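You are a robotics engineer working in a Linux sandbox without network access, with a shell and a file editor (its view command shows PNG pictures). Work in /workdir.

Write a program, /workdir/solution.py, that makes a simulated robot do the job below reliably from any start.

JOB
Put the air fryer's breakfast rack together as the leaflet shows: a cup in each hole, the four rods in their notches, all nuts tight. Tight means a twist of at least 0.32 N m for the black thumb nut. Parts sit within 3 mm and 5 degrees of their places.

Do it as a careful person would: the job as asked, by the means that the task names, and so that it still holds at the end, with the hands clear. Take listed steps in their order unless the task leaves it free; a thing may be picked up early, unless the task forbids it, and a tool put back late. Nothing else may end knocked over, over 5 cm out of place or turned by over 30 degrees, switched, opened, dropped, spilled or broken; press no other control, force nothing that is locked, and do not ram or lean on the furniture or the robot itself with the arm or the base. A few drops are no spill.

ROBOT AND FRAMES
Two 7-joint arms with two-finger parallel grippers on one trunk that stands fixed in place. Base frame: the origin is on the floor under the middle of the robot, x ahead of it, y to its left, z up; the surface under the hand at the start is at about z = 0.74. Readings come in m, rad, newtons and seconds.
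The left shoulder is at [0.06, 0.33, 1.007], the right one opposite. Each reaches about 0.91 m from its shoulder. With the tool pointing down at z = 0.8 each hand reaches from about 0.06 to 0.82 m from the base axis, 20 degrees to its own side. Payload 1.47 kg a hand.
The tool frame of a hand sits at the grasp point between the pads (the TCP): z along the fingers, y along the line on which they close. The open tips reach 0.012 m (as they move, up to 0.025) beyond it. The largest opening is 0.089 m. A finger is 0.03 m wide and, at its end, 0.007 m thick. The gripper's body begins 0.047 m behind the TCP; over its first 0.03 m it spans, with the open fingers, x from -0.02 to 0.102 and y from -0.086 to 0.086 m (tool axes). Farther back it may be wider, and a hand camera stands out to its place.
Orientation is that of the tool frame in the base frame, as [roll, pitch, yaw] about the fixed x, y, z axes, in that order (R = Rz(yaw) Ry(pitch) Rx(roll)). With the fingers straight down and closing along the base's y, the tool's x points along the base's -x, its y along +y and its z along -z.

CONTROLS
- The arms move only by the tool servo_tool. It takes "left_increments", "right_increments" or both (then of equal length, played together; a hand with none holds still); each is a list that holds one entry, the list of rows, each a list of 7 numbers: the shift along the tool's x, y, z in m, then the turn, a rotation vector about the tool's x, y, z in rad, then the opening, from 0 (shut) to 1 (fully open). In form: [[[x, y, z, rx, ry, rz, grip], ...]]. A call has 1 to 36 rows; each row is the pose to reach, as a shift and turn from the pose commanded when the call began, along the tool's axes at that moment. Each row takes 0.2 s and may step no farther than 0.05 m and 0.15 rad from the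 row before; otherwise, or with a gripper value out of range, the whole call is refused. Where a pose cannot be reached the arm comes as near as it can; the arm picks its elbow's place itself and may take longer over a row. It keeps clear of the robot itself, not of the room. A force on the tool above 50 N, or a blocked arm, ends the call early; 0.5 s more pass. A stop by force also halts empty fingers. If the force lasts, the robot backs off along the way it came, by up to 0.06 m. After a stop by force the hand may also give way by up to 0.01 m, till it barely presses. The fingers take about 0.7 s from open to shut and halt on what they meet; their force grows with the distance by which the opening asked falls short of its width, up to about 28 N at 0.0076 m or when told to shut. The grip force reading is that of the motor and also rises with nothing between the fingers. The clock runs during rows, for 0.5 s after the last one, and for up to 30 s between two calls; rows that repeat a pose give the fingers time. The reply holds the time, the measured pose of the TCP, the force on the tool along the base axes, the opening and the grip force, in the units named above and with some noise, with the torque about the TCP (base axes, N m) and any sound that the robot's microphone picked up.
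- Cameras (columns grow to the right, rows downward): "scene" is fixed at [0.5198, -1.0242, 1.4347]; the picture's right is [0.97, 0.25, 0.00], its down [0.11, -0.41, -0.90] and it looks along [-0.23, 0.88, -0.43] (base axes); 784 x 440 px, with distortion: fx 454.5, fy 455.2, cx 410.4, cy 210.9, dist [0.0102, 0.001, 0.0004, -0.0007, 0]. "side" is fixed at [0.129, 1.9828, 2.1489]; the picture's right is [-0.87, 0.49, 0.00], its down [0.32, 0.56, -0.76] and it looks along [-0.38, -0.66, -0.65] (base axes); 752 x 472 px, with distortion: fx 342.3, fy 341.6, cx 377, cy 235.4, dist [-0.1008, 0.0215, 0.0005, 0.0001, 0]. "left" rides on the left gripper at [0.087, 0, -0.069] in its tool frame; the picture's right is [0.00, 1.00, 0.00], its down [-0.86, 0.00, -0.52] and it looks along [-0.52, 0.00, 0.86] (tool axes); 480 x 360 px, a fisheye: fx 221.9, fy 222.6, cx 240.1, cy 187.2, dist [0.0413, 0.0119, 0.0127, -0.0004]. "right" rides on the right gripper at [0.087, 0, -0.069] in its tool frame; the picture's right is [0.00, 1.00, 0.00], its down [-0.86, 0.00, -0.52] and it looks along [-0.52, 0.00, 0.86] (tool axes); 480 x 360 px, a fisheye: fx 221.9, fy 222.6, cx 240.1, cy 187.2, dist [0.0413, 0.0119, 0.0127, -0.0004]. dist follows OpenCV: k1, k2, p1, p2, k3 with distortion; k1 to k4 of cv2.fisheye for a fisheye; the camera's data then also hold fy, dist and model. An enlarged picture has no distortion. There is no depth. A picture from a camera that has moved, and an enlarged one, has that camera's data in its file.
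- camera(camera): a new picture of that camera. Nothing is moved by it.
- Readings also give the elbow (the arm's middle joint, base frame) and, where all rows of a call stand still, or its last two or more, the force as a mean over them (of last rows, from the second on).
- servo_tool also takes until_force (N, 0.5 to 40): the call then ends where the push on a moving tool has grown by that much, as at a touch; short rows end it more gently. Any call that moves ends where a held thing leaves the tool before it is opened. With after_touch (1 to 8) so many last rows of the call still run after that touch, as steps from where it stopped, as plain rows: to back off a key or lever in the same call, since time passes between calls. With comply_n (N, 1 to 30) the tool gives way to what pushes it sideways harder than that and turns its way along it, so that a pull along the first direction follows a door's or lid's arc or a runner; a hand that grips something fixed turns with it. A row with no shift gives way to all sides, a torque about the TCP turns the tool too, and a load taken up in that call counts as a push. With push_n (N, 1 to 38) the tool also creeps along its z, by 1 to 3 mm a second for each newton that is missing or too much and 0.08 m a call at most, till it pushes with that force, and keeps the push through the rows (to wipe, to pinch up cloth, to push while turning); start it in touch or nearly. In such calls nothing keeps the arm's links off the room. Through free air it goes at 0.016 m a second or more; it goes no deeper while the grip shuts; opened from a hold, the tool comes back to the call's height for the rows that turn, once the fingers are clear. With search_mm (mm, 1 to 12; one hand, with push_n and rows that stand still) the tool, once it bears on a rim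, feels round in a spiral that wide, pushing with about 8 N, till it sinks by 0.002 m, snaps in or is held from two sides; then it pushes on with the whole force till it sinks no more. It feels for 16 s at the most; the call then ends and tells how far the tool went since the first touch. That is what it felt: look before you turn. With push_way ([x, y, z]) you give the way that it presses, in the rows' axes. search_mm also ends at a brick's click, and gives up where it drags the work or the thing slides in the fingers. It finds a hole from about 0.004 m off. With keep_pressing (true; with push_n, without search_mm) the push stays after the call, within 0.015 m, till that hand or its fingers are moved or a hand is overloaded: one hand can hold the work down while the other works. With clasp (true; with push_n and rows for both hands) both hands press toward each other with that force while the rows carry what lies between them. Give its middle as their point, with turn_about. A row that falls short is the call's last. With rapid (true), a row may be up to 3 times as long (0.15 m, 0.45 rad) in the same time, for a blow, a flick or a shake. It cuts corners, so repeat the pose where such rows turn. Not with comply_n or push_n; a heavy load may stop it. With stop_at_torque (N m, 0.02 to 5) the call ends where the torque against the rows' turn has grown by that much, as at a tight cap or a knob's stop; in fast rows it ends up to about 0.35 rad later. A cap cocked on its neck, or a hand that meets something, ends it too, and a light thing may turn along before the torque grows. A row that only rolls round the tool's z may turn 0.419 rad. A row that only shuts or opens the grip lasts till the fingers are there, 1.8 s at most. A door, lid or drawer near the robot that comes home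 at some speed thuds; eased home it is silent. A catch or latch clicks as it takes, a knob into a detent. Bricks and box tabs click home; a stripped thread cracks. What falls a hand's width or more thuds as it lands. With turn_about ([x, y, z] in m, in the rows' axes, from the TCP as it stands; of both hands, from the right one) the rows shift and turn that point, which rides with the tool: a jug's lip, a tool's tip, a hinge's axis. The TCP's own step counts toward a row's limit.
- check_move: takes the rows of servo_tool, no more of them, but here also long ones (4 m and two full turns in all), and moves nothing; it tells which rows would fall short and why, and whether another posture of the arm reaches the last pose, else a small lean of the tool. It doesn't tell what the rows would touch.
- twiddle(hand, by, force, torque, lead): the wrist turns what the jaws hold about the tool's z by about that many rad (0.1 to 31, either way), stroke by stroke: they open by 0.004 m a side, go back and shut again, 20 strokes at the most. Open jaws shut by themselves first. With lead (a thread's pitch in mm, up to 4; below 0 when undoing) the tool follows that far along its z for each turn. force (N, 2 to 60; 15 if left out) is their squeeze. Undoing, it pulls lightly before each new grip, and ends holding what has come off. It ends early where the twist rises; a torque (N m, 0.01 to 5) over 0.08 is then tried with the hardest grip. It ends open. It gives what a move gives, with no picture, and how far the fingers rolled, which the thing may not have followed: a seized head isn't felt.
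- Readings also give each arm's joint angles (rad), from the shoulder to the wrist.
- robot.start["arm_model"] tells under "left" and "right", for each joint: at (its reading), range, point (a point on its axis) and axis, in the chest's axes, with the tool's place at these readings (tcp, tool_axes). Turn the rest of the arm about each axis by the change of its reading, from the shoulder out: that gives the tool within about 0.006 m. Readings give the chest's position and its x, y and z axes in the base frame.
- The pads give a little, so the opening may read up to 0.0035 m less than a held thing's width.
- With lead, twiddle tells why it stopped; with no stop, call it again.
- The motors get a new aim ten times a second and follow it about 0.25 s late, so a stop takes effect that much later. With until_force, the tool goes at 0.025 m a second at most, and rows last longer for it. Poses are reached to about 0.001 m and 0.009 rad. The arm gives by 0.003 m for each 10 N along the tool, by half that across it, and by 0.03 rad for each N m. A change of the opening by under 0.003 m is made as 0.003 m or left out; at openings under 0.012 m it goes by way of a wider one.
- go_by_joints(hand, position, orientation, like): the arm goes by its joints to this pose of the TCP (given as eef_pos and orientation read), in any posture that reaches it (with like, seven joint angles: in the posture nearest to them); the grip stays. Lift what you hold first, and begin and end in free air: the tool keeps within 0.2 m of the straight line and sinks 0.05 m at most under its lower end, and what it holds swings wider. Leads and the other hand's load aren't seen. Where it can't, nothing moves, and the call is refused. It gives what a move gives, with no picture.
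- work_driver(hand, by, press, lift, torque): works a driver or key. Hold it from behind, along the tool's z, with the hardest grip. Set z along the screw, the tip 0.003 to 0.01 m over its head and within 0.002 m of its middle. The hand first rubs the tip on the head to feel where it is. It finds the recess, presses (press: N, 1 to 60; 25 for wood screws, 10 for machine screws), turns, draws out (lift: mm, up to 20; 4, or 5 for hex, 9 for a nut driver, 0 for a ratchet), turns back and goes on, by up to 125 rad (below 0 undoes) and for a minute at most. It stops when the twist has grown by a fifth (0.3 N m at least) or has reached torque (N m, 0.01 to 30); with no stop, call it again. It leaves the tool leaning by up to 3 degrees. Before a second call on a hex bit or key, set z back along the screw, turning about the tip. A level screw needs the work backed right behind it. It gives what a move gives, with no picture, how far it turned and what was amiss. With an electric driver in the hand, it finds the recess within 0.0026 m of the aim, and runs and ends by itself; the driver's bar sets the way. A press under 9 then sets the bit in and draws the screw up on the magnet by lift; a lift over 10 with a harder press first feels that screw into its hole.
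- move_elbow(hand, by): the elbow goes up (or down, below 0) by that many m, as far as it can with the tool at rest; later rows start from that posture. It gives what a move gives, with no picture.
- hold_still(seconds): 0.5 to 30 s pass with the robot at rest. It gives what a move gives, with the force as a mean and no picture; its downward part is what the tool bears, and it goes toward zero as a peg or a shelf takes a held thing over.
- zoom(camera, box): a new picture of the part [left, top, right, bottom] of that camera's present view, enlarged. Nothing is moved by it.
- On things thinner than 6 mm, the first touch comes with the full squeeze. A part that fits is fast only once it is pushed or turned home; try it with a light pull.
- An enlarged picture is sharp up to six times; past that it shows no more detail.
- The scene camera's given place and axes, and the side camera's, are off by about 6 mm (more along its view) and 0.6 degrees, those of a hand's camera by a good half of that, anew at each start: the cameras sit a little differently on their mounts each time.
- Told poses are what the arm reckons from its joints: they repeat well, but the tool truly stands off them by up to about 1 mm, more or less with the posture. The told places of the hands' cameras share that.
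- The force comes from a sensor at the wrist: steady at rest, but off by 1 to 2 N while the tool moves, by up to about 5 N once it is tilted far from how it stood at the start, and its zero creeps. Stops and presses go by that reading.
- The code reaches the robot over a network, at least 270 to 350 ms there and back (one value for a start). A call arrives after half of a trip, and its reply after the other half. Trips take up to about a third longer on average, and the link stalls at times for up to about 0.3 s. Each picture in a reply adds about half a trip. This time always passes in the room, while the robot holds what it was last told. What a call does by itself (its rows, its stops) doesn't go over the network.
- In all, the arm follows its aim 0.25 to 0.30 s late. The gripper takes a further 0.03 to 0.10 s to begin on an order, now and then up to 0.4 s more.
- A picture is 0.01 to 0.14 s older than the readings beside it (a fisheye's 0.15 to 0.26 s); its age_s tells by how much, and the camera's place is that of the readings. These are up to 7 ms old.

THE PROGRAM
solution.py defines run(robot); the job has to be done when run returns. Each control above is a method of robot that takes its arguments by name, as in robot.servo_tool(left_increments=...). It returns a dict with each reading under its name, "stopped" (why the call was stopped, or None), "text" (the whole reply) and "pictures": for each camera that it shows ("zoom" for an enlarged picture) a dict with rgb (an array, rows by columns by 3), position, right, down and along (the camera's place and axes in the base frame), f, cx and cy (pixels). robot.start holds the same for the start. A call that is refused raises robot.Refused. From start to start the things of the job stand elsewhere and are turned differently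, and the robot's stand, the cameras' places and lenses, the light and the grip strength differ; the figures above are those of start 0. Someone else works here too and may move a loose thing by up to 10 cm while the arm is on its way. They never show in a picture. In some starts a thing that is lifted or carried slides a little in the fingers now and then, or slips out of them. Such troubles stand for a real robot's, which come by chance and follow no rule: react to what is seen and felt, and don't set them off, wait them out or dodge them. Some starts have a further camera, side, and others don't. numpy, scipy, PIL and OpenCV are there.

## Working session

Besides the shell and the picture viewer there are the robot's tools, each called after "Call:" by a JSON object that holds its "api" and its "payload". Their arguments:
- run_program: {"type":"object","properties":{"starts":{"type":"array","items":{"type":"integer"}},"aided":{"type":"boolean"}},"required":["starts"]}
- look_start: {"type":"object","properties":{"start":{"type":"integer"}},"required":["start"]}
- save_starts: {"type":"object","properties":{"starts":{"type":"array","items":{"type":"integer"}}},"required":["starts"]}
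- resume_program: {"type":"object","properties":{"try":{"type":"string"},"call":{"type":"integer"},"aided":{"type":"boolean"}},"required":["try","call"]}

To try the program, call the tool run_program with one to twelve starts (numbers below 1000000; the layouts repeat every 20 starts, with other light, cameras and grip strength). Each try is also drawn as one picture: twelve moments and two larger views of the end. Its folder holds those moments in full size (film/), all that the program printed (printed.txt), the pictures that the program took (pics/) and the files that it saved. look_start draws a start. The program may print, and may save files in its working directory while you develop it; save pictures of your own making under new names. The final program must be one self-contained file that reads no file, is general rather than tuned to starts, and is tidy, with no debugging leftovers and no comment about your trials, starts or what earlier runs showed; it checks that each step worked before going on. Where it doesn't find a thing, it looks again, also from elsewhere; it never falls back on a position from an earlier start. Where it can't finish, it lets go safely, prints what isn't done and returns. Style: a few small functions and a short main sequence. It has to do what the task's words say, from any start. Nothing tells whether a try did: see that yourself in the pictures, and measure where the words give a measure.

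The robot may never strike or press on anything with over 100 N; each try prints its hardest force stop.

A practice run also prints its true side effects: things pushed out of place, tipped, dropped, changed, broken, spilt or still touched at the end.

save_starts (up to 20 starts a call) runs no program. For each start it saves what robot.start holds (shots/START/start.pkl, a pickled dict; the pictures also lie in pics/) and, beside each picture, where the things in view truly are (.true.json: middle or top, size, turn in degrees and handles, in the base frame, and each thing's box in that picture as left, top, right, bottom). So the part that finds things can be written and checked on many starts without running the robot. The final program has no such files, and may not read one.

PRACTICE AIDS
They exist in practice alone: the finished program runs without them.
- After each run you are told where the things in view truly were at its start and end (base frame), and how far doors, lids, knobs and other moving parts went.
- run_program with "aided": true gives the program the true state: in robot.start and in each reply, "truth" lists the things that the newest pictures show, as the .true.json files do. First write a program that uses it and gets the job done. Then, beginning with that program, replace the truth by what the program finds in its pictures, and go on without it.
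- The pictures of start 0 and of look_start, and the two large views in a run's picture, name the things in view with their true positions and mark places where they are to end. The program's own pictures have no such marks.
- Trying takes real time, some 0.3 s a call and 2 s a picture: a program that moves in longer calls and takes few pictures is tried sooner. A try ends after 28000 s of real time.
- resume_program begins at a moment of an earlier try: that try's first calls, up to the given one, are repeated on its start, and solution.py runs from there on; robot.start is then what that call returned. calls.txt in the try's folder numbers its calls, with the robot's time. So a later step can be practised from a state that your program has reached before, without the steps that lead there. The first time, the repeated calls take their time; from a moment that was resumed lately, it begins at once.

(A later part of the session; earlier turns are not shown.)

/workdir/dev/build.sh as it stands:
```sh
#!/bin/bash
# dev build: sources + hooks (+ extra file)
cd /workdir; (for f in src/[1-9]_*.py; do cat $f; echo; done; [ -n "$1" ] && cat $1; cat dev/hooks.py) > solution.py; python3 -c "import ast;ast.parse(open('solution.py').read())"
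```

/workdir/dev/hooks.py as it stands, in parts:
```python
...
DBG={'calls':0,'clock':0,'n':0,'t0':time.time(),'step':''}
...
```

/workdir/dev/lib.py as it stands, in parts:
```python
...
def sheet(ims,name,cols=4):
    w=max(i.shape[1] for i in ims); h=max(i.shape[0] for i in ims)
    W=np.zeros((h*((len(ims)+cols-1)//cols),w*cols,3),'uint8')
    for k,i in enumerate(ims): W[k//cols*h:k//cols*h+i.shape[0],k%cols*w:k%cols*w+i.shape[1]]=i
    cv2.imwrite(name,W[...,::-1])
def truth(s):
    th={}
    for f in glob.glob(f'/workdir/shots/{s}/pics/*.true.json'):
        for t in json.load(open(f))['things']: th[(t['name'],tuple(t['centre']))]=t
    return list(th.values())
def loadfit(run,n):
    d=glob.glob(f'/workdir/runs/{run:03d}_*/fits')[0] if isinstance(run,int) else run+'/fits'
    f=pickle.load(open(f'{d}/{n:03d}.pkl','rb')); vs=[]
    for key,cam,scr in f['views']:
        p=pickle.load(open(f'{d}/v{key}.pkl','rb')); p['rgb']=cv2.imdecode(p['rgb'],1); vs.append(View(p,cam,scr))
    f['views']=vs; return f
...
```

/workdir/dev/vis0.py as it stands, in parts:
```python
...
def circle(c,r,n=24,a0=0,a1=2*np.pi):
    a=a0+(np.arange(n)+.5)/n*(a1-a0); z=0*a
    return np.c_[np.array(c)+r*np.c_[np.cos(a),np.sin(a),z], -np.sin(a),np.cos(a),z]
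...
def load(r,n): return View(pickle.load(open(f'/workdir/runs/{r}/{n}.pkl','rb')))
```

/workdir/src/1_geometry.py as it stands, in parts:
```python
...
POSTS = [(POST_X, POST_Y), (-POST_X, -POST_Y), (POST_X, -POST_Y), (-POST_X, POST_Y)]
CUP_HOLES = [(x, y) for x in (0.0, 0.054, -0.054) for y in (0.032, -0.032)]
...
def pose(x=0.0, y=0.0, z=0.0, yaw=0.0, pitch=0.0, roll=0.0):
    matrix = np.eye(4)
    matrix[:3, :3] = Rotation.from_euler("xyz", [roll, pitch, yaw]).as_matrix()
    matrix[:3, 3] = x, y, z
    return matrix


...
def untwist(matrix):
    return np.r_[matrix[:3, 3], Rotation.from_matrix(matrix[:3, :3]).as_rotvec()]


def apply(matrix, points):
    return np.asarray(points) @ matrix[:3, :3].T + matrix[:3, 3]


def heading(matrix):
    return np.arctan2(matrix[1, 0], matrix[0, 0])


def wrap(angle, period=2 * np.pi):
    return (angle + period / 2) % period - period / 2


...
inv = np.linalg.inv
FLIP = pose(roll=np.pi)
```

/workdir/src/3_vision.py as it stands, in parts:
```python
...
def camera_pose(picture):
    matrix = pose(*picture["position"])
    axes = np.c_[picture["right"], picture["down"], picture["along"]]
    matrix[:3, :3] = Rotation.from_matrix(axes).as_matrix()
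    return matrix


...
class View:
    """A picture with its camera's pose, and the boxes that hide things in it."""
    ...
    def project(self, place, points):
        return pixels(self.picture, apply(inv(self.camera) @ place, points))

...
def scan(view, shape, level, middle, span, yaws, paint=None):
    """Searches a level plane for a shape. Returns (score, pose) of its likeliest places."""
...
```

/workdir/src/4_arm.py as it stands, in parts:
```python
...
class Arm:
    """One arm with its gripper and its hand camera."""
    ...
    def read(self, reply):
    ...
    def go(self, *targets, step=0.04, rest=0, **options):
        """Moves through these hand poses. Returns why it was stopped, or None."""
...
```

```bash
cd /workdir; grep -v '^left' runs/010_start0/printed.txt | cut -c1-400
```

```text
right (0.48, 0.08, 1.02, 0) err 0.4 elbow [ 0.16 -0.2   1.26] q [ 1.05  0.42 -0.37  1.36  0.15  1.39 -0.01] 9.7
right (0.48, 0.14, 0.95, 0) err 0.3 elbow [ 0.17 -0.16  1.22] q [ 1.06  0.6  -0.32  1.29  0.19  1.28  0.04] 11.4
right (0.48, 0.14, 0.95, 1.9) err 0.5 elbow [ 0.2  -0.18  1.22] q [ 0.84  0.58  0.    1.29  0.    1.27 -1.76] 15.4
right (0.48, 0.14, 0.95, -1.9) err 0.2 elbow [ 0.15 -0.14  1.21] q [ 1.26  0.66 -0.63  1.28  0.38  1.32  1.84] 23.1
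right (0.33, -0.42, 1.02, 0) err 0.1 elbow [-0.04 -0.57  1.14] q [ 1.02 -1.22 -0.78  2.4  -0.74  1.76 -0.18] 27.2
right (0.48, -0.2, 0.97, 0) err 0.9 elbow [ 0.15 -0.47  1.26] q [ 1.84 -0.6  -1.31  2.1  -0.61  1.28  0.08] 29.8
right (0.57, -0.11, 0.9, 0.9) err 0.4 elbow [ 0.28 -0.42  1.19] q [ 2.54 -0.85 -1.8   1.73 -0.86  1.3  -0.65] 32.4
right (0.38, 0.14, 0.9, 0.9) err 20.2 elbow [ 0.33 -0.3   1.13] q [ 3.06 -1.12 -1.58  1.68 -1.13  1.51 -0.01] 35.0
right up err 20.7 elbow [ 0.32 -0.3   1.14] q [ 3.06 -1.09 -1.61  1.68 -1.1   1.48 -0.02] 36.5
right up err 20.8 elbow [ 0.32 -0.3   1.14] q [ 3.06 -1.09 -1.61  1.68 -1.1   1.48 -0.02] 37.8
right (0.48, -0.2, 0.97, 0) err 20.7 elbow [ 0.21 -0.53  1.17] q [ 2.   -1.04 -1.26  2.04 -0.96  1.58  0.28] 40.9
right (0.57, -0.11, 0.9, 0.9) err 20.2 elbow [ 0.31 -0.45  1.12] q [ 2.49 -1.18 -1.54  1.69 -1.17  1.55 -0.56] 43.5
right (0.3, 0.25, 0.9, 0.9) err 158.2 elbow [ 0.33 -0.3   1.14] q [ 3.06 -1.11 -1.59  1.68 -1.12  1.5  -0.02] 46.3
right (0.3, 0.25, 0.9, -2.9) err 159.1 elbow [ 0.32 -0.3   1.15] q [ 3.06 -1.05 -1.64  1.69 -1.06  1.45  3.06] 53.0
right (0.3, 0.25, 0.9, 2.9) err 158.8 elbow [ 0.34 -0.3   1.12] q [ 3.06 -1.19 -1.53  1.67 -1.19  1.57 -2.69] 64.6
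right (0.7, 0.25, 0.9, 2.9) err 330.0 elbow [ 0.33 -0.3   1.14] q [ 3.06 -1.11 -1.6   1.68 -1.11  1.5  -2.72] 65.7
right (0.7, 0.25, 0.9, -2.9) err 329.6 elbow [ 0.32 -0.3   1.15] q [ 3.06 -1.06 -1.64  1.68 -1.06  1.46  3.06] 77.2
right (0.48, -0.2, 0.97, 0) err 167.6 elbow [ 0.2  -0.59  1.04] q [ 1.93 -1.53 -1.05  1.97 -1.31  2.02 -0.58] 83.6
right up err 168.0 elbow [ 0.1  -0.37  1.3 ] q [ 1.18 -0.12 -1.22  2.09 -0.12  1.1  -1.37] 86.0
real 54
```

```bash
cd /workdir; cat > dev/x_elbow.py <<'EOF'
def run(robot):
    for side in ('left','right'):
        arm=Arm(robot,side); s=arm.sign
        def mv(x,y,z,yaw):
            T=pose(x,y,z,yaw); az=np.arctan2(y-.33*s,x-.06)
            like=[-s*az,0,0,2,0,1.1,s*wrap(yaw-az)]
            c=DBG['clock']; t=time.time()
            try: r=arm.read(robot.go_by_joints(hand=side,position=[x,y,z],orientation=list(Rotation.from_matrix((T@FLIP)[:3,:3]).as_euler('xyz')),like=like))
            except robot.Refused as e: print('refused',x,y,z,e); return
            arm.aim=T
            print(side,(x,y,z,yaw),'err',untwist(inv(T)@arm.pose)*1e3,'el',np.array(r[side+'_elbow']),'q',np.array(r[side+'_joint angles']),round(r['clock']-c,1),round(time.time()-t,1))
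            arm.go(T@pose(z=-.02),T); print('    ',untwist(inv(T)@arm.pose)*1e3)
        for a in ((.48,.08,1.02,0),(.48,.14,.95,0),(.48,.14,.95,2.3),(.48,.14,.95,-1.9),(.3,.3*s,.92,0),(.3,.3*s,.92,1.5),(.7,.0,.92,1.5),(.7,-.2*s,.92,-1.5),(.3,-.2*s,.92,-1.5),(.28,.33*s,.9,2.5),(.33,.42*s,1.02,0)): mv(*a)
EOF
dev/build.sh dev/x_elbow.py
```

```text
(no output)
```

Call:
{"api": "run_program", "payload": {"starts": [0]}}

```text
start 0: the program ran to its end; ended at 91 s after 39 calls; force stops 0; side effects: none; picture: runs/011_start0/film.png
truly, at the start (base frame, m): rack base middle [0.475, 0.138, 0.79], turned 177.0 degrees; cup plate middle [0.55, 0.415, 0.766], turned -90.0 degrees; egg cup middle [0.433, 0.519, 0.759], turned -143.0 degrees; egg cup middle [0.425, 0.415, 0.759], turned -90.0 degrees; egg cup middle [0.425, 0.339, 0.759], turned -90.0 degrees; egg cup middle [0.351, 0.491, 0.759], turned -90.0 degrees; egg cup middle [0.351, 0.415, 0.759], turned -90.0 degrees; egg cup middle [0.351, 0.339, 0.759], turned -90.0 degrees; side frame middle [0.613, -0.11, 0.775], turned -90.0 degrees; keeper bar middle [0.531, -0.11, 0.756], turned -90.0 degrees; side frame middle [0.573, -0.11, 0.775], turned -90.0 degrees; keeper bar middle [0.493, -0.11, 0.756], turned -90.0 degrees; sausage rod middle [0.452, -0.155, 0.758], turned 0.0 degrees; sausage rod middle [0.414, -0.155, 0.758], turned 0.0 degrees; sausage rod middle [0.376, -0.155, 0.758], turned 0.0 degrees; sausage rod middle [0.338, -0.155, 0.758], turned 0.0 degrees
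truly, at the end (base frame, m): rack base middle [0.475, 0.138, 0.79], turned 177.0 degrees; cup plate middle [0.55, 0.415, 0.766], turned -90.0 degrees; egg cup middle [0.433, 0.519, 0.759], turned -143.0 degrees; egg cup middle [0.425, 0.415, 0.759], turned -90.0 degrees; egg cup middle [0.425, 0.339, 0.759], turned -90.0 degrees; egg cup middle [0.351, 0.491, 0.759], turned -90.0 degrees; egg cup middle [0.351, 0.415, 0.759], turned -90.0 degrees; egg cup middle [0.351, 0.339, 0.759], turned -90.0 degrees; side frame middle [0.613, -0.11, 0.775], turned -90.0 degrees; keeper bar middle [0.531, -0.11, 0.756], turned -90.0 degrees; side frame middle [0.573, -0.11, 0.775], turned -90.0 degrees; keeper bar middle [0.493, -0.11, 0.756], turned -90.0 degrees; sausage rod middle [0.452, -0.155, 0.758], turned 0.0 degrees; sausage rod middle [0.414, -0.155, 0.758], turned 0.0 degrees; sausage rod middle [0.376, -0.155, 0.758], turned 0.0 degrees; sausage rod middle [0.338, -0.155, 0.758], turned 0.0 degrees
.12  0.29  1.24] q [-0.13 -0.83  0.24  2.83  0.19  1.14  1.45] 2.9 1.2
     [ 0.27  0.42 -0.4  -1.59  0.   -1.  ]
refused 0.7 0.0 0.92 it found no way there; nothing moved
refused 0.7 -0.2 0.92 it found no way there; nothing moved
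refused 0.3 -0.2 0.92 it found no way there; nothing moved
left (0.28, 0.33, 0.9, 2.5) err [ 0.12  0.34  0.2  -0.42  4.    5.  ] el [-0.14  0.27  1.22] q [-0.24 -0.93  0.24  2.93  0.21  1.13  2.32] 3.3 1.0
     [0.44 0.58 0.2  0.59 3.   1.  ]
left (0.33, 0.42, 1.02, 0) err [-0.2   0.1   0.1  -1.59 -2.    2.  ] el [-0.08  0.29  1.27] q [-0.31 -0.68 -0.01  2.48 -0.01  1.34 -0.31] 4.2 1.4
     [ 0.1  -0.1  -0.3   0.41 -2.    4.  ]
right (0.48, 0.08, 1.02, 0) err [ 0.1   0.3  -0.2  -1.59  2.    2.  ] el [ 0.17 -0.21  1.26] q [ 0.81  0.39 -0.04  1.37  0.02  1.38  0.76] 4.7 1.5
     [-0.4  -0.1  -0.5  -1.59 -0.    4.  ]
right (0.48, 0.14, 0.95, 0) err [-0.1  -0.4   0.   -3.6   1.99  4.  ] el [ 0.2  -0.18  1.22] q [ 0.85  0.58 -0.02  1.28  0.01  1.28  0.83] 1.3 0.4
     [-0.1  -0.2  -0.5  -1.59 -0.    4.  ]
right (0.48, 0.14, 0.95, 2.3) err [ 0.09 -0.35 -0.7  -1.59  2.   -1.  ] el [ 0.2  -0.18  1.22] q [ 0.79  0.58  0.07  1.29 -0.04  1.27 -1.43] 3.6 1.2
     [-0.13 -0.15 -0.1  -3.59  1.01 -3.  ]
right (0.48, 0.14, 0.95, -1.9) err [ 0.26 -0.44 -0.8   1.59 -0.   -1.  ] el [ 0.16 -0.14  1.21] q [ 1.24  0.65 -0.59  1.29  0.36  1.31  2.55] 5.5 1.8
     [0.09 0.03 0.5  1.59 0.   1.  ]
right (0.3, -0.3, 0.92, 0) err [ 0.5  -0.3  -0.4   0.41  0.    2.  ] el [-0.12 -0.3   1.24] q [-0.12 -0.83  0.23  2.83  0.18  1.13 -0.04] 4.0 1.4
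     [-0.4  -0.2  -0.2   0.41  0.    0.  ]
right (0.3, -0.3, 0.92, 1.5) err [-0.41  0.17  0.   -3.59  2.    1.  ] el [-0.11 -0.41  1.24] q [ 0.37 -0.83 -0.23  2.83 -0.19  1.13 -1.21] 2.5 0.8
     [ 0.45  0.73  0.3  -3.59  2.   -1.  ]
refused 0.7 0.0 0.92 it found no way there; nothing moved
refused 0.7 0.2 0.92 it found no way there; nothing moved
right (0.3, 0.2, 0.92, -1.5) err [-0.43 -0.37  0.4   0.41 -3.    5.  ] el [ 0.11 -0.17  1.25] q [ 1.38  0.43 -0.28  1.62  0.13  1.11  2.56] 6.1 1.7
     [-0.19  0.21 -0.8   0.41 -3.    5.  ]
right (0.28, -0.33, 0.9, 2.5) err [-0.14 -0.48 -0.1  -1.59  0.   -4.  ] el [-0.13 -0.38  1.23] q [ 0.21 -0.92 -0.21  2.93 -0.18  1.12 -2.34] 6.6 2.2
     [ 0.08  0.06  0.7  -1.59  0.   -4.  ]
right (0.33, -0.42, 1.02, 0) err [ 0.3   0.2   0.1   0.59 -2.   -2.  ] el [-0.08 -0.28  1.27] q [-0.32 -0.68  0.    2.48  0.    1.34 -0.32] 3.5 1.1
     [ 0.4   0.4  -0.2   0.41 -2.    2.  ]
real 33
```

```bash
cd /workdir; cat runs/011_start0/printed.txt | cut -c1-330 | head -40
```

```text
left (0.48, 0.08, 1.02, 0) err [-0.1  -0.1   0.4  -3.59 -2.   -2.  ] el [0.11 0.3  1.3 ] q [ 0.7   0.04 -0.17  1.85  0.01  1.26  0.53] 4.4 1.6
     [-0.3   0.3  -0.1  -3.6  -1.99 -4.  ]
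left (0.48, 0.14, 0.95, 0) err [-0.2   0.3   0.1  -3.6  -1.99 -4.  ] el [0.1  0.31 1.3 ] q [ 0.63 -0.01 -0.21  2.11  0.    1.04  0.42] 1.5 0.8
     [-0.1   0.5  -0.4  -3.6  -1.99 -4.  ]
left (0.48, 0.14, 0.95, 2.3) err [ 0.17 -0.56 -0.4   1.6   4.   -2.  ] el [0.1  0.31 1.3 ] q [ 0.57 -0.01 -0.15  2.1   0.    1.04  2.72] 3.7 1.2
     [-0.07 -0.07 -0.4   1.6   4.   -2.  ]
left (0.48, 0.14, 0.95, -1.9) err [-0.32 -0.    0.5   3.59 -0.99  4.  ] el [0.1  0.31 1.3 ] q [ 0.53 -0.01 -0.1   2.11  0.    1.04 -1.47] 5.8 1.8
     [-0.38 -0.13  0.4   3.59 -2.   -2.  ]
left (0.3, 0.3, 0.92, 0) err [ 0.   0.8 -0.5  1.6 -2.   4. ] el [-0.12  0.3   1.24] q [-0.11 -0.83  0.22  2.83  0.18  1.13 -0.04] 2.7 0.9
     [-0.4  -0.1  -0.1   1.59 -4.    0.  ]
left (0.3, 0.3, 0.92, 1.5) err [-0.04  0.5  -0.3  -0.41 -0.    1.  ] el [-0.12  0.29  1.24] q [-0.13 -0.83  0.24  2.83  0.19  1.14  1.45] 2.9 1.2
     [ 0.27  0.42 -0.4  -1.59  0.   -1.  ]
refused 0.7 0.0 0.92 it found no way there; nothing moved
refused 0.7 -0.2 0.92 it found no way there; nothing moved
refused 0.3 -0.2 0.92 it found no way there; nothing moved
left (0.28, 0.33, 0.9, 2.5) err [ 0.12  0.34  0.2  -0.42  4.    5.  ] el [-0.14  0.27  1.22] q [-0.24 -0.93  0.24  2.93  0.21  1.13  2.32] 3.3 1.0
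     [0.44 0.58 0.2  0.59 3.   1.  ]
left (0.33, 0.42, 1.02, 0) err [-0.2   0.1   0.1  -1.59 -2.    2.  ] el [-0.08  0.29  1.27] q [-0.31 -0.68 -0.01  2.48 -0.01  1.34 -0.31] 4.2 1.4
     [ 0.1  -0.1  -0.3   0.41 -2.    4.  ]
right (0.48, 0.08, 1.02, 0) err [ 0.1   0.3  -0.2  -1.59  2.    2.  ] el [ 0.17 -0.21  1.26] q [ 0.81  0.39 -0.04  1.37  0.02  1.38  0.76] 4.7 1.5
     [-0.4  -0.1  -0.5  -1.59 -0.    4.  ]
right (0.48, 0.14, 0.95, 0) err [-0.1  -0.4   0.   -3.6   1.99  4.  ] el [ 0.2  -0.18  1.22] q [ 0.85  0.58 -0.02  1.28  0.01  1.28  0.83] 1.3 0.4
     [-0.1  -0.2  -0.5  -1.59 -0.    4.  ]
right (0.48, 0.14, 0.95, 2.3) err [ 0.09 -0.35 -0.7  -1.59  2.   -1.  ] el [ 0.2  -0.18  1.22] q [ 0.79  0.58  0.07  1.29 -0.04  1.27 -1.43] 3.6 1.2
     [-0.13 -0.15 -0.1  -3.59  1.01 -3.  ]
right (0.48, 0.14, 0.95, -1.9) err [ 0.26 -0.44 -0.8   1.59 -0.   -1.  ] el [ 0.16 -0.14  1.21] q [ 1.24  0.65 -0.59  1.29  0.36  1.31  2.55] 5.5 1.8
     [0.09 0.03 0.5  1.59 0.   1.  ]
right (0.3, -0.3, 0.92, 0) err [ 0.5  -0.3  -0.4   0.41  0.    2.  ] el [-0.12 -0.3   1.24] q [-0.12 -0.83  0.23  2.83  0.18  1.13 -0.04] 4.0 1.4
     [-0.4  -0.2  -0.2   0.41  0.    0.  ]
right (0.3, -0.3, 0.92, 1.5) err [-0.41  0.17  0.   -3.59  2.    1.  ] el [-0.11 -0.41  1.24] q [ 0.37 -0.83 -0.23  2.83 -0.19  1.13 -1.21] 2.5 0.8
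     [ 0.45  0.73  0.3  -3.59  2.   -1.  ]
refused 0.7 0.0 0.92 it found no way there; nothing moved
refused 0.7 0.2 0.92 it found no way there; nothing moved
right (0.3, 0.2, 0.92, -1.5) err [-0.43 -0.37  0.4   0.41 -3.    5.  ] el [ 0.11 -0.17  1.25] q [ 1.38  0.43 -0.28  1.62  0.13  1.11  2.56] 6.1 1.7
     [-0.19  0.21 -0.8   0.41 -3.    5.  ]
right (0.28, -0.33, 0.9, 2.5) err [-0.14 -0.48 -0.1  -1.59  0.   -4.  ] el [-0.13 -0.38  1.23] q [ 0.21 -0.92 -0.21  2.93 -0.18  1.12 -2.34] 6.6 2.2
     [ 0.08  0.06  0.7  -1.59  0.   -4.  ]
right (0.33, -0.42, 1.02, 0) err [ 0.3   0.2   0.1   0.59 -2.   -2.  ] el [-0.08 -0.28  1.27] q [-0.32 -0.68  0.    2.48  0.    1.34 -0.32] 3.5 1.1
     [ 0.4   0.4  -0.2   0.41 -2.    2.  ]
real 33
```

```bash
cd /workdir; cat > /tmp/r.py <<'EOF'
exec(open('/workdir/dev/lib.py').read())
for s in range(20):
    T=truth(s); st=pickle.load(open(f'/workdir/shots/{s}/start.pkl','rb'))
    b=[t for t in T if t['name']=='rack base'][0]
    if s==0: print(b); print([k for k in st])
    yaw=np.radians([v for k,v in b.items() if 'turn' in k or 'yaw' in k][0])
    P=pose(*b['centre'][:2],0,yaw)
    sh={k:np.array(st['arm_model'][k]['point'][0][:2])+st['chest position'][:2] for k in('left','right')}
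    posts=apply(P,[(x,y,0) for x,y in POSTS])[:,:2]; cups=apply(P,[(x,y,0) for x,y in CUP_HOLES])[:,:2]; fr=apply(P,[(.092,0,0),(-.092,0,0)])[:,:2]
    d=lambda p,k: np.linalg.norm(p-sh[k],axis=-1)
    far=lambda k,names: max([d(np.array(t['centre'][:2]),k) for t in T if t['name'] in names]); near=lambda k,names: min([d(np.array(t['centre'][:2]),k) for t in T if t['name'] in names])
    print(s,np.array(b['centre'][:2]),round(np.degrees(yaw)),'R posts',np.sort(d(posts,'right')),'R frames',d(fr,'right'),'L posts %.2f'%d(posts,'left').max(),'L cups %.2f'%d(cups,'left').max(),'Lparts %.2f %.2f'%(near('left',('egg cup',)),far('left',('cup plate',))),'Rparts %.2f %.2f'%(near('right',('sausage rod',)),far('right',('side frame',))),np.array(st['chest position']))
EOF
python3 /tmp/r.py
```

```text
{'name': 'rack base', 'centre': [0.475, 0.138, 0.79], 'size': [0.218, 0.152, 0.1], 'yaw': 177.0, 'tilt': 0, 'foot_top_z': [0.74, 0.84], 'box': [132, 87, 239, 227]}
['stopped', 'text', 'clock', 'left_eef_pos', 'left_orientation', 'left_ft_force', 'left_ft_torque', 'left_finger_gap', 'left_gripper_force', 'left_joint angles', 'left_elbow', 'right_eef_pos', 'right_orientation', 'right_ft_force', 'right_ft_torque', 'right_finger_gap', 'right_gripper_force', 'right_joint angles', 'right_elbow', 'chest position', 'chest axes', 'pictures', 'arm_model']
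0 [0.47 0.14] 177 R posts [0.52 0.62 0.65 0.73] R frames [0.57 0.69] L posts 0.57 L cups 0.52 Lparts 0.29 0.50 Rparts 0.33 0.59 [ 0.   -0.    1.01]
1 [0.55 0.07] 106 R posts [0.55 0.63 0.66 0.73] R frames [0.68 0.6 ] L posts 0.66 L cups 0.61 Lparts 0.36 0.56 Rparts 0.35 0.63 [-0.   -0.    1.01]
2 [0.39 0.07] 74 R posts [0.42 0.47 0.59 0.63] R frames [0.61 0.44] L posts 0.51 L cups 0.47 Lparts 0.24 0.44 Rparts 0.26 0.53 [0.   0.   1.01]
3 [0.41 0.17] -177 R posts [0.51 0.61 0.63 0.72] R frames [0.56 0.67] L posts 0.49 L cups 0.45 Lparts 0.25 0.46 Rparts 0.32 0.57 [-0.    0.    1.01]
4 [0.44 0.09] -154 R posts [0.46 0.51 0.64 0.67] R frames [0.48 0.65] L posts 0.55 L cups 0.51 Lparts 0.24 0.44 Rparts 0.26 0.53 [0.   0.   1.01]
5 [0.4  0.13] -55 R posts [0.49 0.55 0.61 0.66] R frames [0.55 0.61] L posts 0.50 L cups 0.45 Lparts 0.24 0.45 Rparts 0.29 0.55 [0.   0.   1.01]
6 [0.55 0.17] -101 R posts [0.58 0.66 0.75 0.8 ] R frames [0.62 0.77] L posts 0.59 L cups 0.55 Lparts 0.30 0.51 Rparts 0.36 0.62 [-0.    0.    1.01]
7 [0.51 0.01] 18 R posts [0.46 0.5  0.64 0.67] R frames [0.65 0.48] L posts 0.65 L cups 0.61 Lparts 0.29 0.49 Rparts 0.29 0.57 [0.   0.   1.01]
8 [0.45 0.07] -78 R posts [0.46 0.57 0.57 0.66] R frames [0.51 0.61] L posts 0.57 L cups 0.52 Lparts 0.30 0.50 Rparts 0.31 0.58 [-0.    0.    1.01]
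9 [0.47 0.08] 73 R posts [0.47 0.53 0.64 0.69] R frames [0.66 0.5 ] L posts 0.56 L cups 0.52 Lparts 0.24 0.44 Rparts 0.26 0.53 [-0.    0.    1.01]
10 [0.54 0.07] -11 R posts [0.52 0.62 0.64 0.73] R frames [0.68 0.57] L posts 0.65 L cups 0.61 Lparts 0.34 0.54 Rparts 0.36 0.63 [-0.   -0.    1.01]
11 [0.49 0.13] 72 R posts [0.52 0.58 0.7  0.74] R frames [0.72 0.55] L posts 0.55 L cups 0.51 Lparts 0.29 0.50 Rparts 0.33 0.60 [0.   0.   1.01]
12 [0.4  0.01] 150 R posts [0.41 0.46 0.53 0.57] R frames [0.47 0.52] L posts 0.57 L cups 0.53 Lparts 0.24 0.43 Rparts 0.24 0.52 [0.   0.   1.01]
13 [0.5  0.08] -81 R posts [0.5  0.61 0.61 0.7 ] R frames [0.55 0.65] L posts 0.61 L cups 0.56 Lparts 0.36 0.56 Rparts 0.35 0.63 [-0.   -0.    1.01]
14 [0.46 0.14] -22 R posts [0.54 0.6  0.66 0.71] R frames [0.66 0.6 ] L posts 0.54 L cups 0.50 Lparts 0.29 0.50 Rparts 0.33 0.59 [ 0.   -0.    1.01]
15 [0.48 0.04] 72 R posts [0.45 0.52 0.61 0.67] R frames [0.64 0.48] L posts 0.59 L cups 0.55 Lparts 0.29 0.49 Rparts 0.29 0.57 [-0.    0.    1.01]
16 [0.5 0.1] 21 R posts [0.5  0.56 0.68 0.72] R frames [0.7  0.53] L posts 0.60 L cups 0.56 Lparts 0.35 0.54 Rparts 0.35 0.63 [-0.    0.    1.01]
17 [ 0.6  -0.02] 8 R posts [0.51 0.56 0.69 0.73] R frames [0.7  0.53] L posts 0.75 L cups 0.70 Lparts 0.34 0.54 Rparts 0.33 0.61 [-0.   -0.    1.01]
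18 [0.48 0.05] 15 R posts [0.46 0.52 0.63 0.68] R frames [0.65 0.49] L posts 0.61 L cups 0.57 Lparts 0.24 0.44 Rparts 0.26 0.53 [-0.    0.    1.01]
19 [0.51 0.11] 21 R posts [0.52 0.57 0.69 0.73] R frames [0.71 0.54] L posts 0.60 L cups 0.56 Lparts 0.34 0.54 Rparts 0.36 0.63 [-0.    0.    1.01]
```

```bash
cd /workdir; cat dev/ortho.py; cat > /tmp/o.py <<'EOF'
exec(open('/workdir/dev/lib.py').read())
ims=[]
for s in (0,1,3,6,10,11,14,16,17,19):
    st=pickle.load(open(f'/workdir/shots/{s}/start.pkl','rb'))
    x,y=np.meshgrid(np.arange(.85,.15,-.0025),np.arange(.65,-.5,-.0025),indexing='ij'); out=[]
    for side in ('left','right'):
        p=st['pictures'][side]; v=View(p,camera_pose(p))
        at=v.project(np.eye(4),np.dstack([x,y,np.full_like(x,.742)])).astype(np.float32)
        out.append(cv2.remap(p['rgb'],at,None,cv2.INTER_LINEAR))
    im=np.where(((y>.05)&(out[0].max(2)>8)|(out[1].max(2)<8))[...,None],out[0],out[1]); im=np.ascontiguousarray((255*(im/255.)**.7).astype('uint8'))
    px=lambda x,y:(int((.65-y)/.0025),int((.85-x)/.0025))
    cv2.circle(im,px(.06,-.33),int(.69/.0025),(255,0,0),1); cv2.circle(im,px(.06,.33),int(.69/.0025),(0,0,255),1)
    for gx in np.arange(.2,.85,.1):
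        for gy in np.arange(-.4,.65,.1): cv2.circle(im,px(gx,gy),1,(255,255,0),-1)
    cv2.putText(im,str(s),(5,20),0,.7,(0,255,255),2); ims.append(im)
sheet(ims,'/tmp/m.png',4)
EOF
python3 /tmp/o.py
```

```text
import pickle,sys,cv2,numpy as np
exec(open('/workdir/dev/base.py').read())
def ortho(pic,c,half,res,z):
    n=int(2*half/res); g=(np.arange(n)-n/2)*res
    Y,X=np.meshgrid(c[1]-g,c[0]-g)
    uv=project(pic,np.c_[X.ravel(),Y.ravel(),np.full(X.size,z)]).astype('f').reshape(n,n,2)
    im=cv2.remap(pic['rgb'],uv[...,0],uv[...,1],cv2.INTER_CUBIC)
    im=(255*(im/255.)**0.6).astype('uint8')
    st=0.01 if half<0.06 else 0.02
    for k in np.arange(-int(half/st),int(half/st)+1):
        i=int(n/2+k*st/res); 
        if 0<=i<n: im[i,::4]=(255,255,0); im[::4,i]=(255,255,0)
    return im
if __name__=='__main__':
    L=lambda r,n:pickle.load(open(f'/workdir/runs/{r}_start0/{n}.pkl','rb'))
    ims=[ortho(L('003','plate_z'),(0.55,0.415),0.12,0.0003,0.757),ortho(L('003','base_z'),(0.475,0.138),0.12,0.0003,0.76),
         ortho(L('004','m1_0'),(0.573,-0.07),0.04,0.0001,0.806),ortho(L('004','m5_0'),(0.44,-0.075),0.04,0.0001,0.758)]
    cv2.imwrite('/tmp/a.png',np.vstack([np.hstack(ims[:2]),np.hstack(ims[2:])])[...,::-1])
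```

View /tmp/m.png

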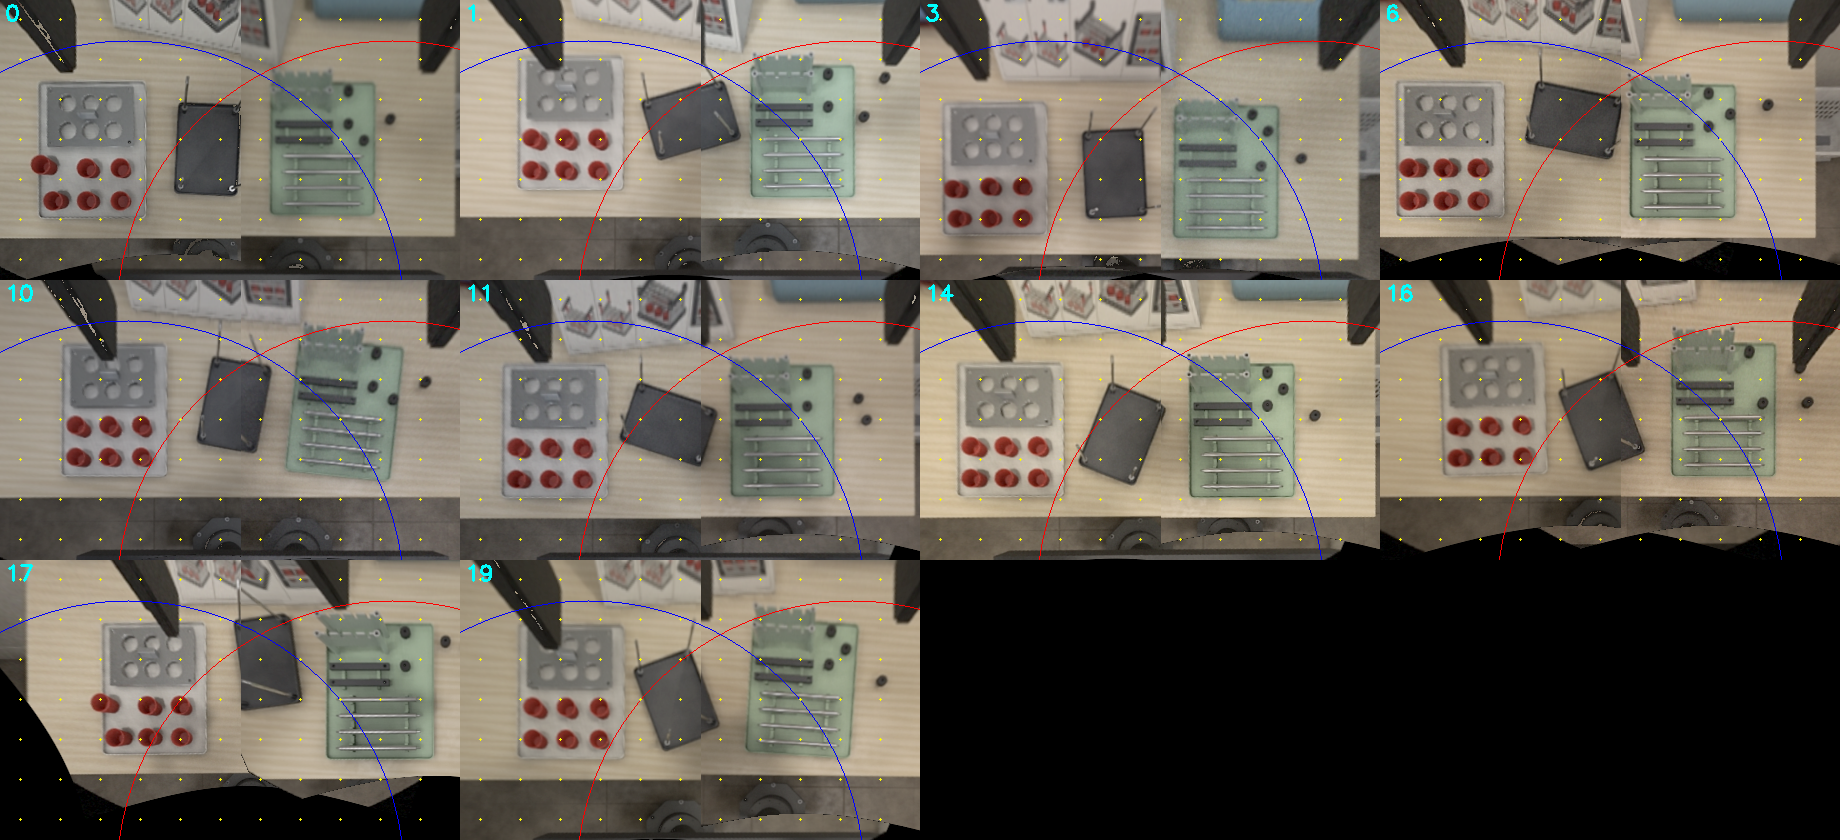

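```bash
cd /workdir; cat > /tmp/o.py <<'EOF'
exec(open('/workdir/dev/lib.py').read())
f=loadfit(9,101); v=f['views'][0]
print(v.camera[:3,3])
x,y=np.meshgrid(np.arange(.75,.25,-.001),np.arange(.05,-.45,-.001),indexing='ij')
at=v.project(np.eye(4),np.dstack([x,y,np.full_like(x,.806)])).astype(np.float32)
im=cv2.remap(v.picture['rgb'],at,None,cv2.INTER_LINEAR)
for sc,p in scan(v,frame_edges,.066,(.48,-.2),.24,np.radians(np.arange(0,180,2))): print(round(sc,2),p[:2,3],np.degrees(heading(p)).round())
sheet([cv2.resize(v.picture['rgb'],None,fx=1.4,fy=1.4),im],'/tmp/m.png',2)
EOF
python3 /tmp/o.py
```

```text
[ 0.52 -0.17  1.04]
0.49 [ 0.44 -0.16] 90.0
0.45 [ 0.38 -0.16] 90.0
0.44 [ 0.47 -0.16] 90.0
0.44 [ 0.47 -0.17] 88.0
0.42 [ 0.44 -0.17] 88.0
0.42 [ 0.41 -0.16] 90.0
0.41 [ 0.41 -0.17] 88.0
0.4 [ 0.41 -0.11] 178.0
0.39 [ 0.38 -0.14] 94.0
0.39 [ 0.46 -0.16] 76.0
0.37 [ 0.36 -0.21] 94.0
0.37 [ 0.37 -0.21] 84.0
```

View /tmp/m.png

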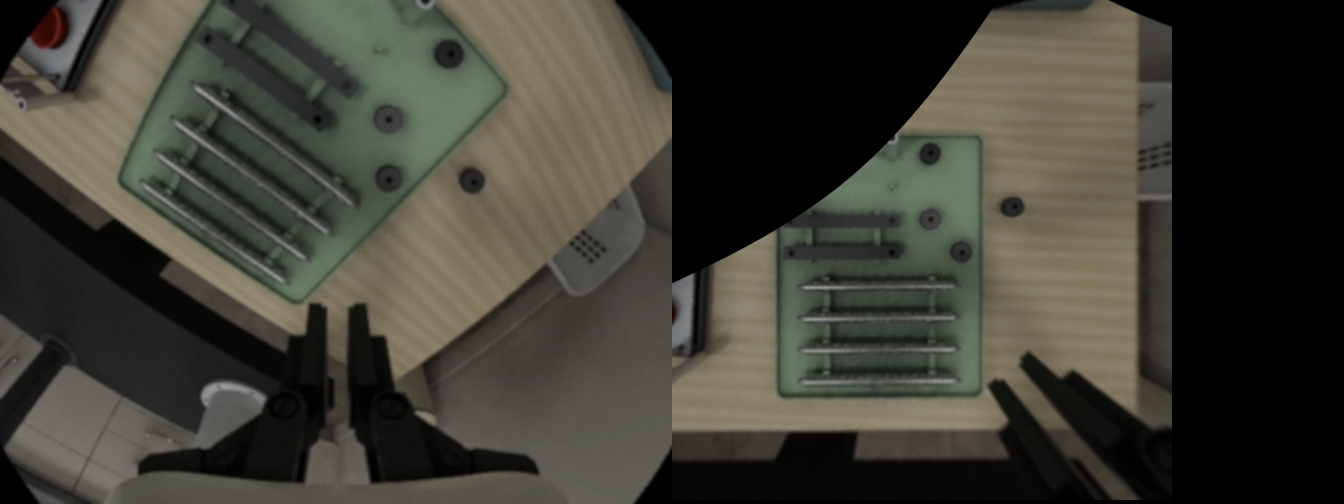

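```bash
cd /workdir; cat > /tmp/o.py <<'EOF'
exec(open('/workdir/dev/lib.py').read())
ims=[]
for n,c in ((101,(.475,-.155)),(28,(.475,.415))):
    f=loadfit(9,n); v=f['views'][0]
    x,y=np.meshgrid(c[0]+np.arange(.2,-.2,-.0005),c[1]+np.arange(.2,-.2,-.0005),indexing='ij')
    at=v.project(np.eye(4),np.dstack([x,y,np.full_like(x,.748)])).astype(np.float32)
    im=cv2.remap(v.picture['rgb'],at,None,cv2.INTER_CUBIC); im[::100,::5]=(255,255,0); im[::5,::100]=(255,255,0); ims.append(im)
sheet(ims,'/tmp/m.png',2)
EOF
python3 /tmp/o.py; python3 -c "
exec(open('/workdir/dev/lib.py').read())
print({t['name'] for s in range(20) for t in truth(s)})"
```

```text
{'keeper bar', 'egg cup', 'sausage rod', 'cup plate', 'rack base', 'side frame'}
```

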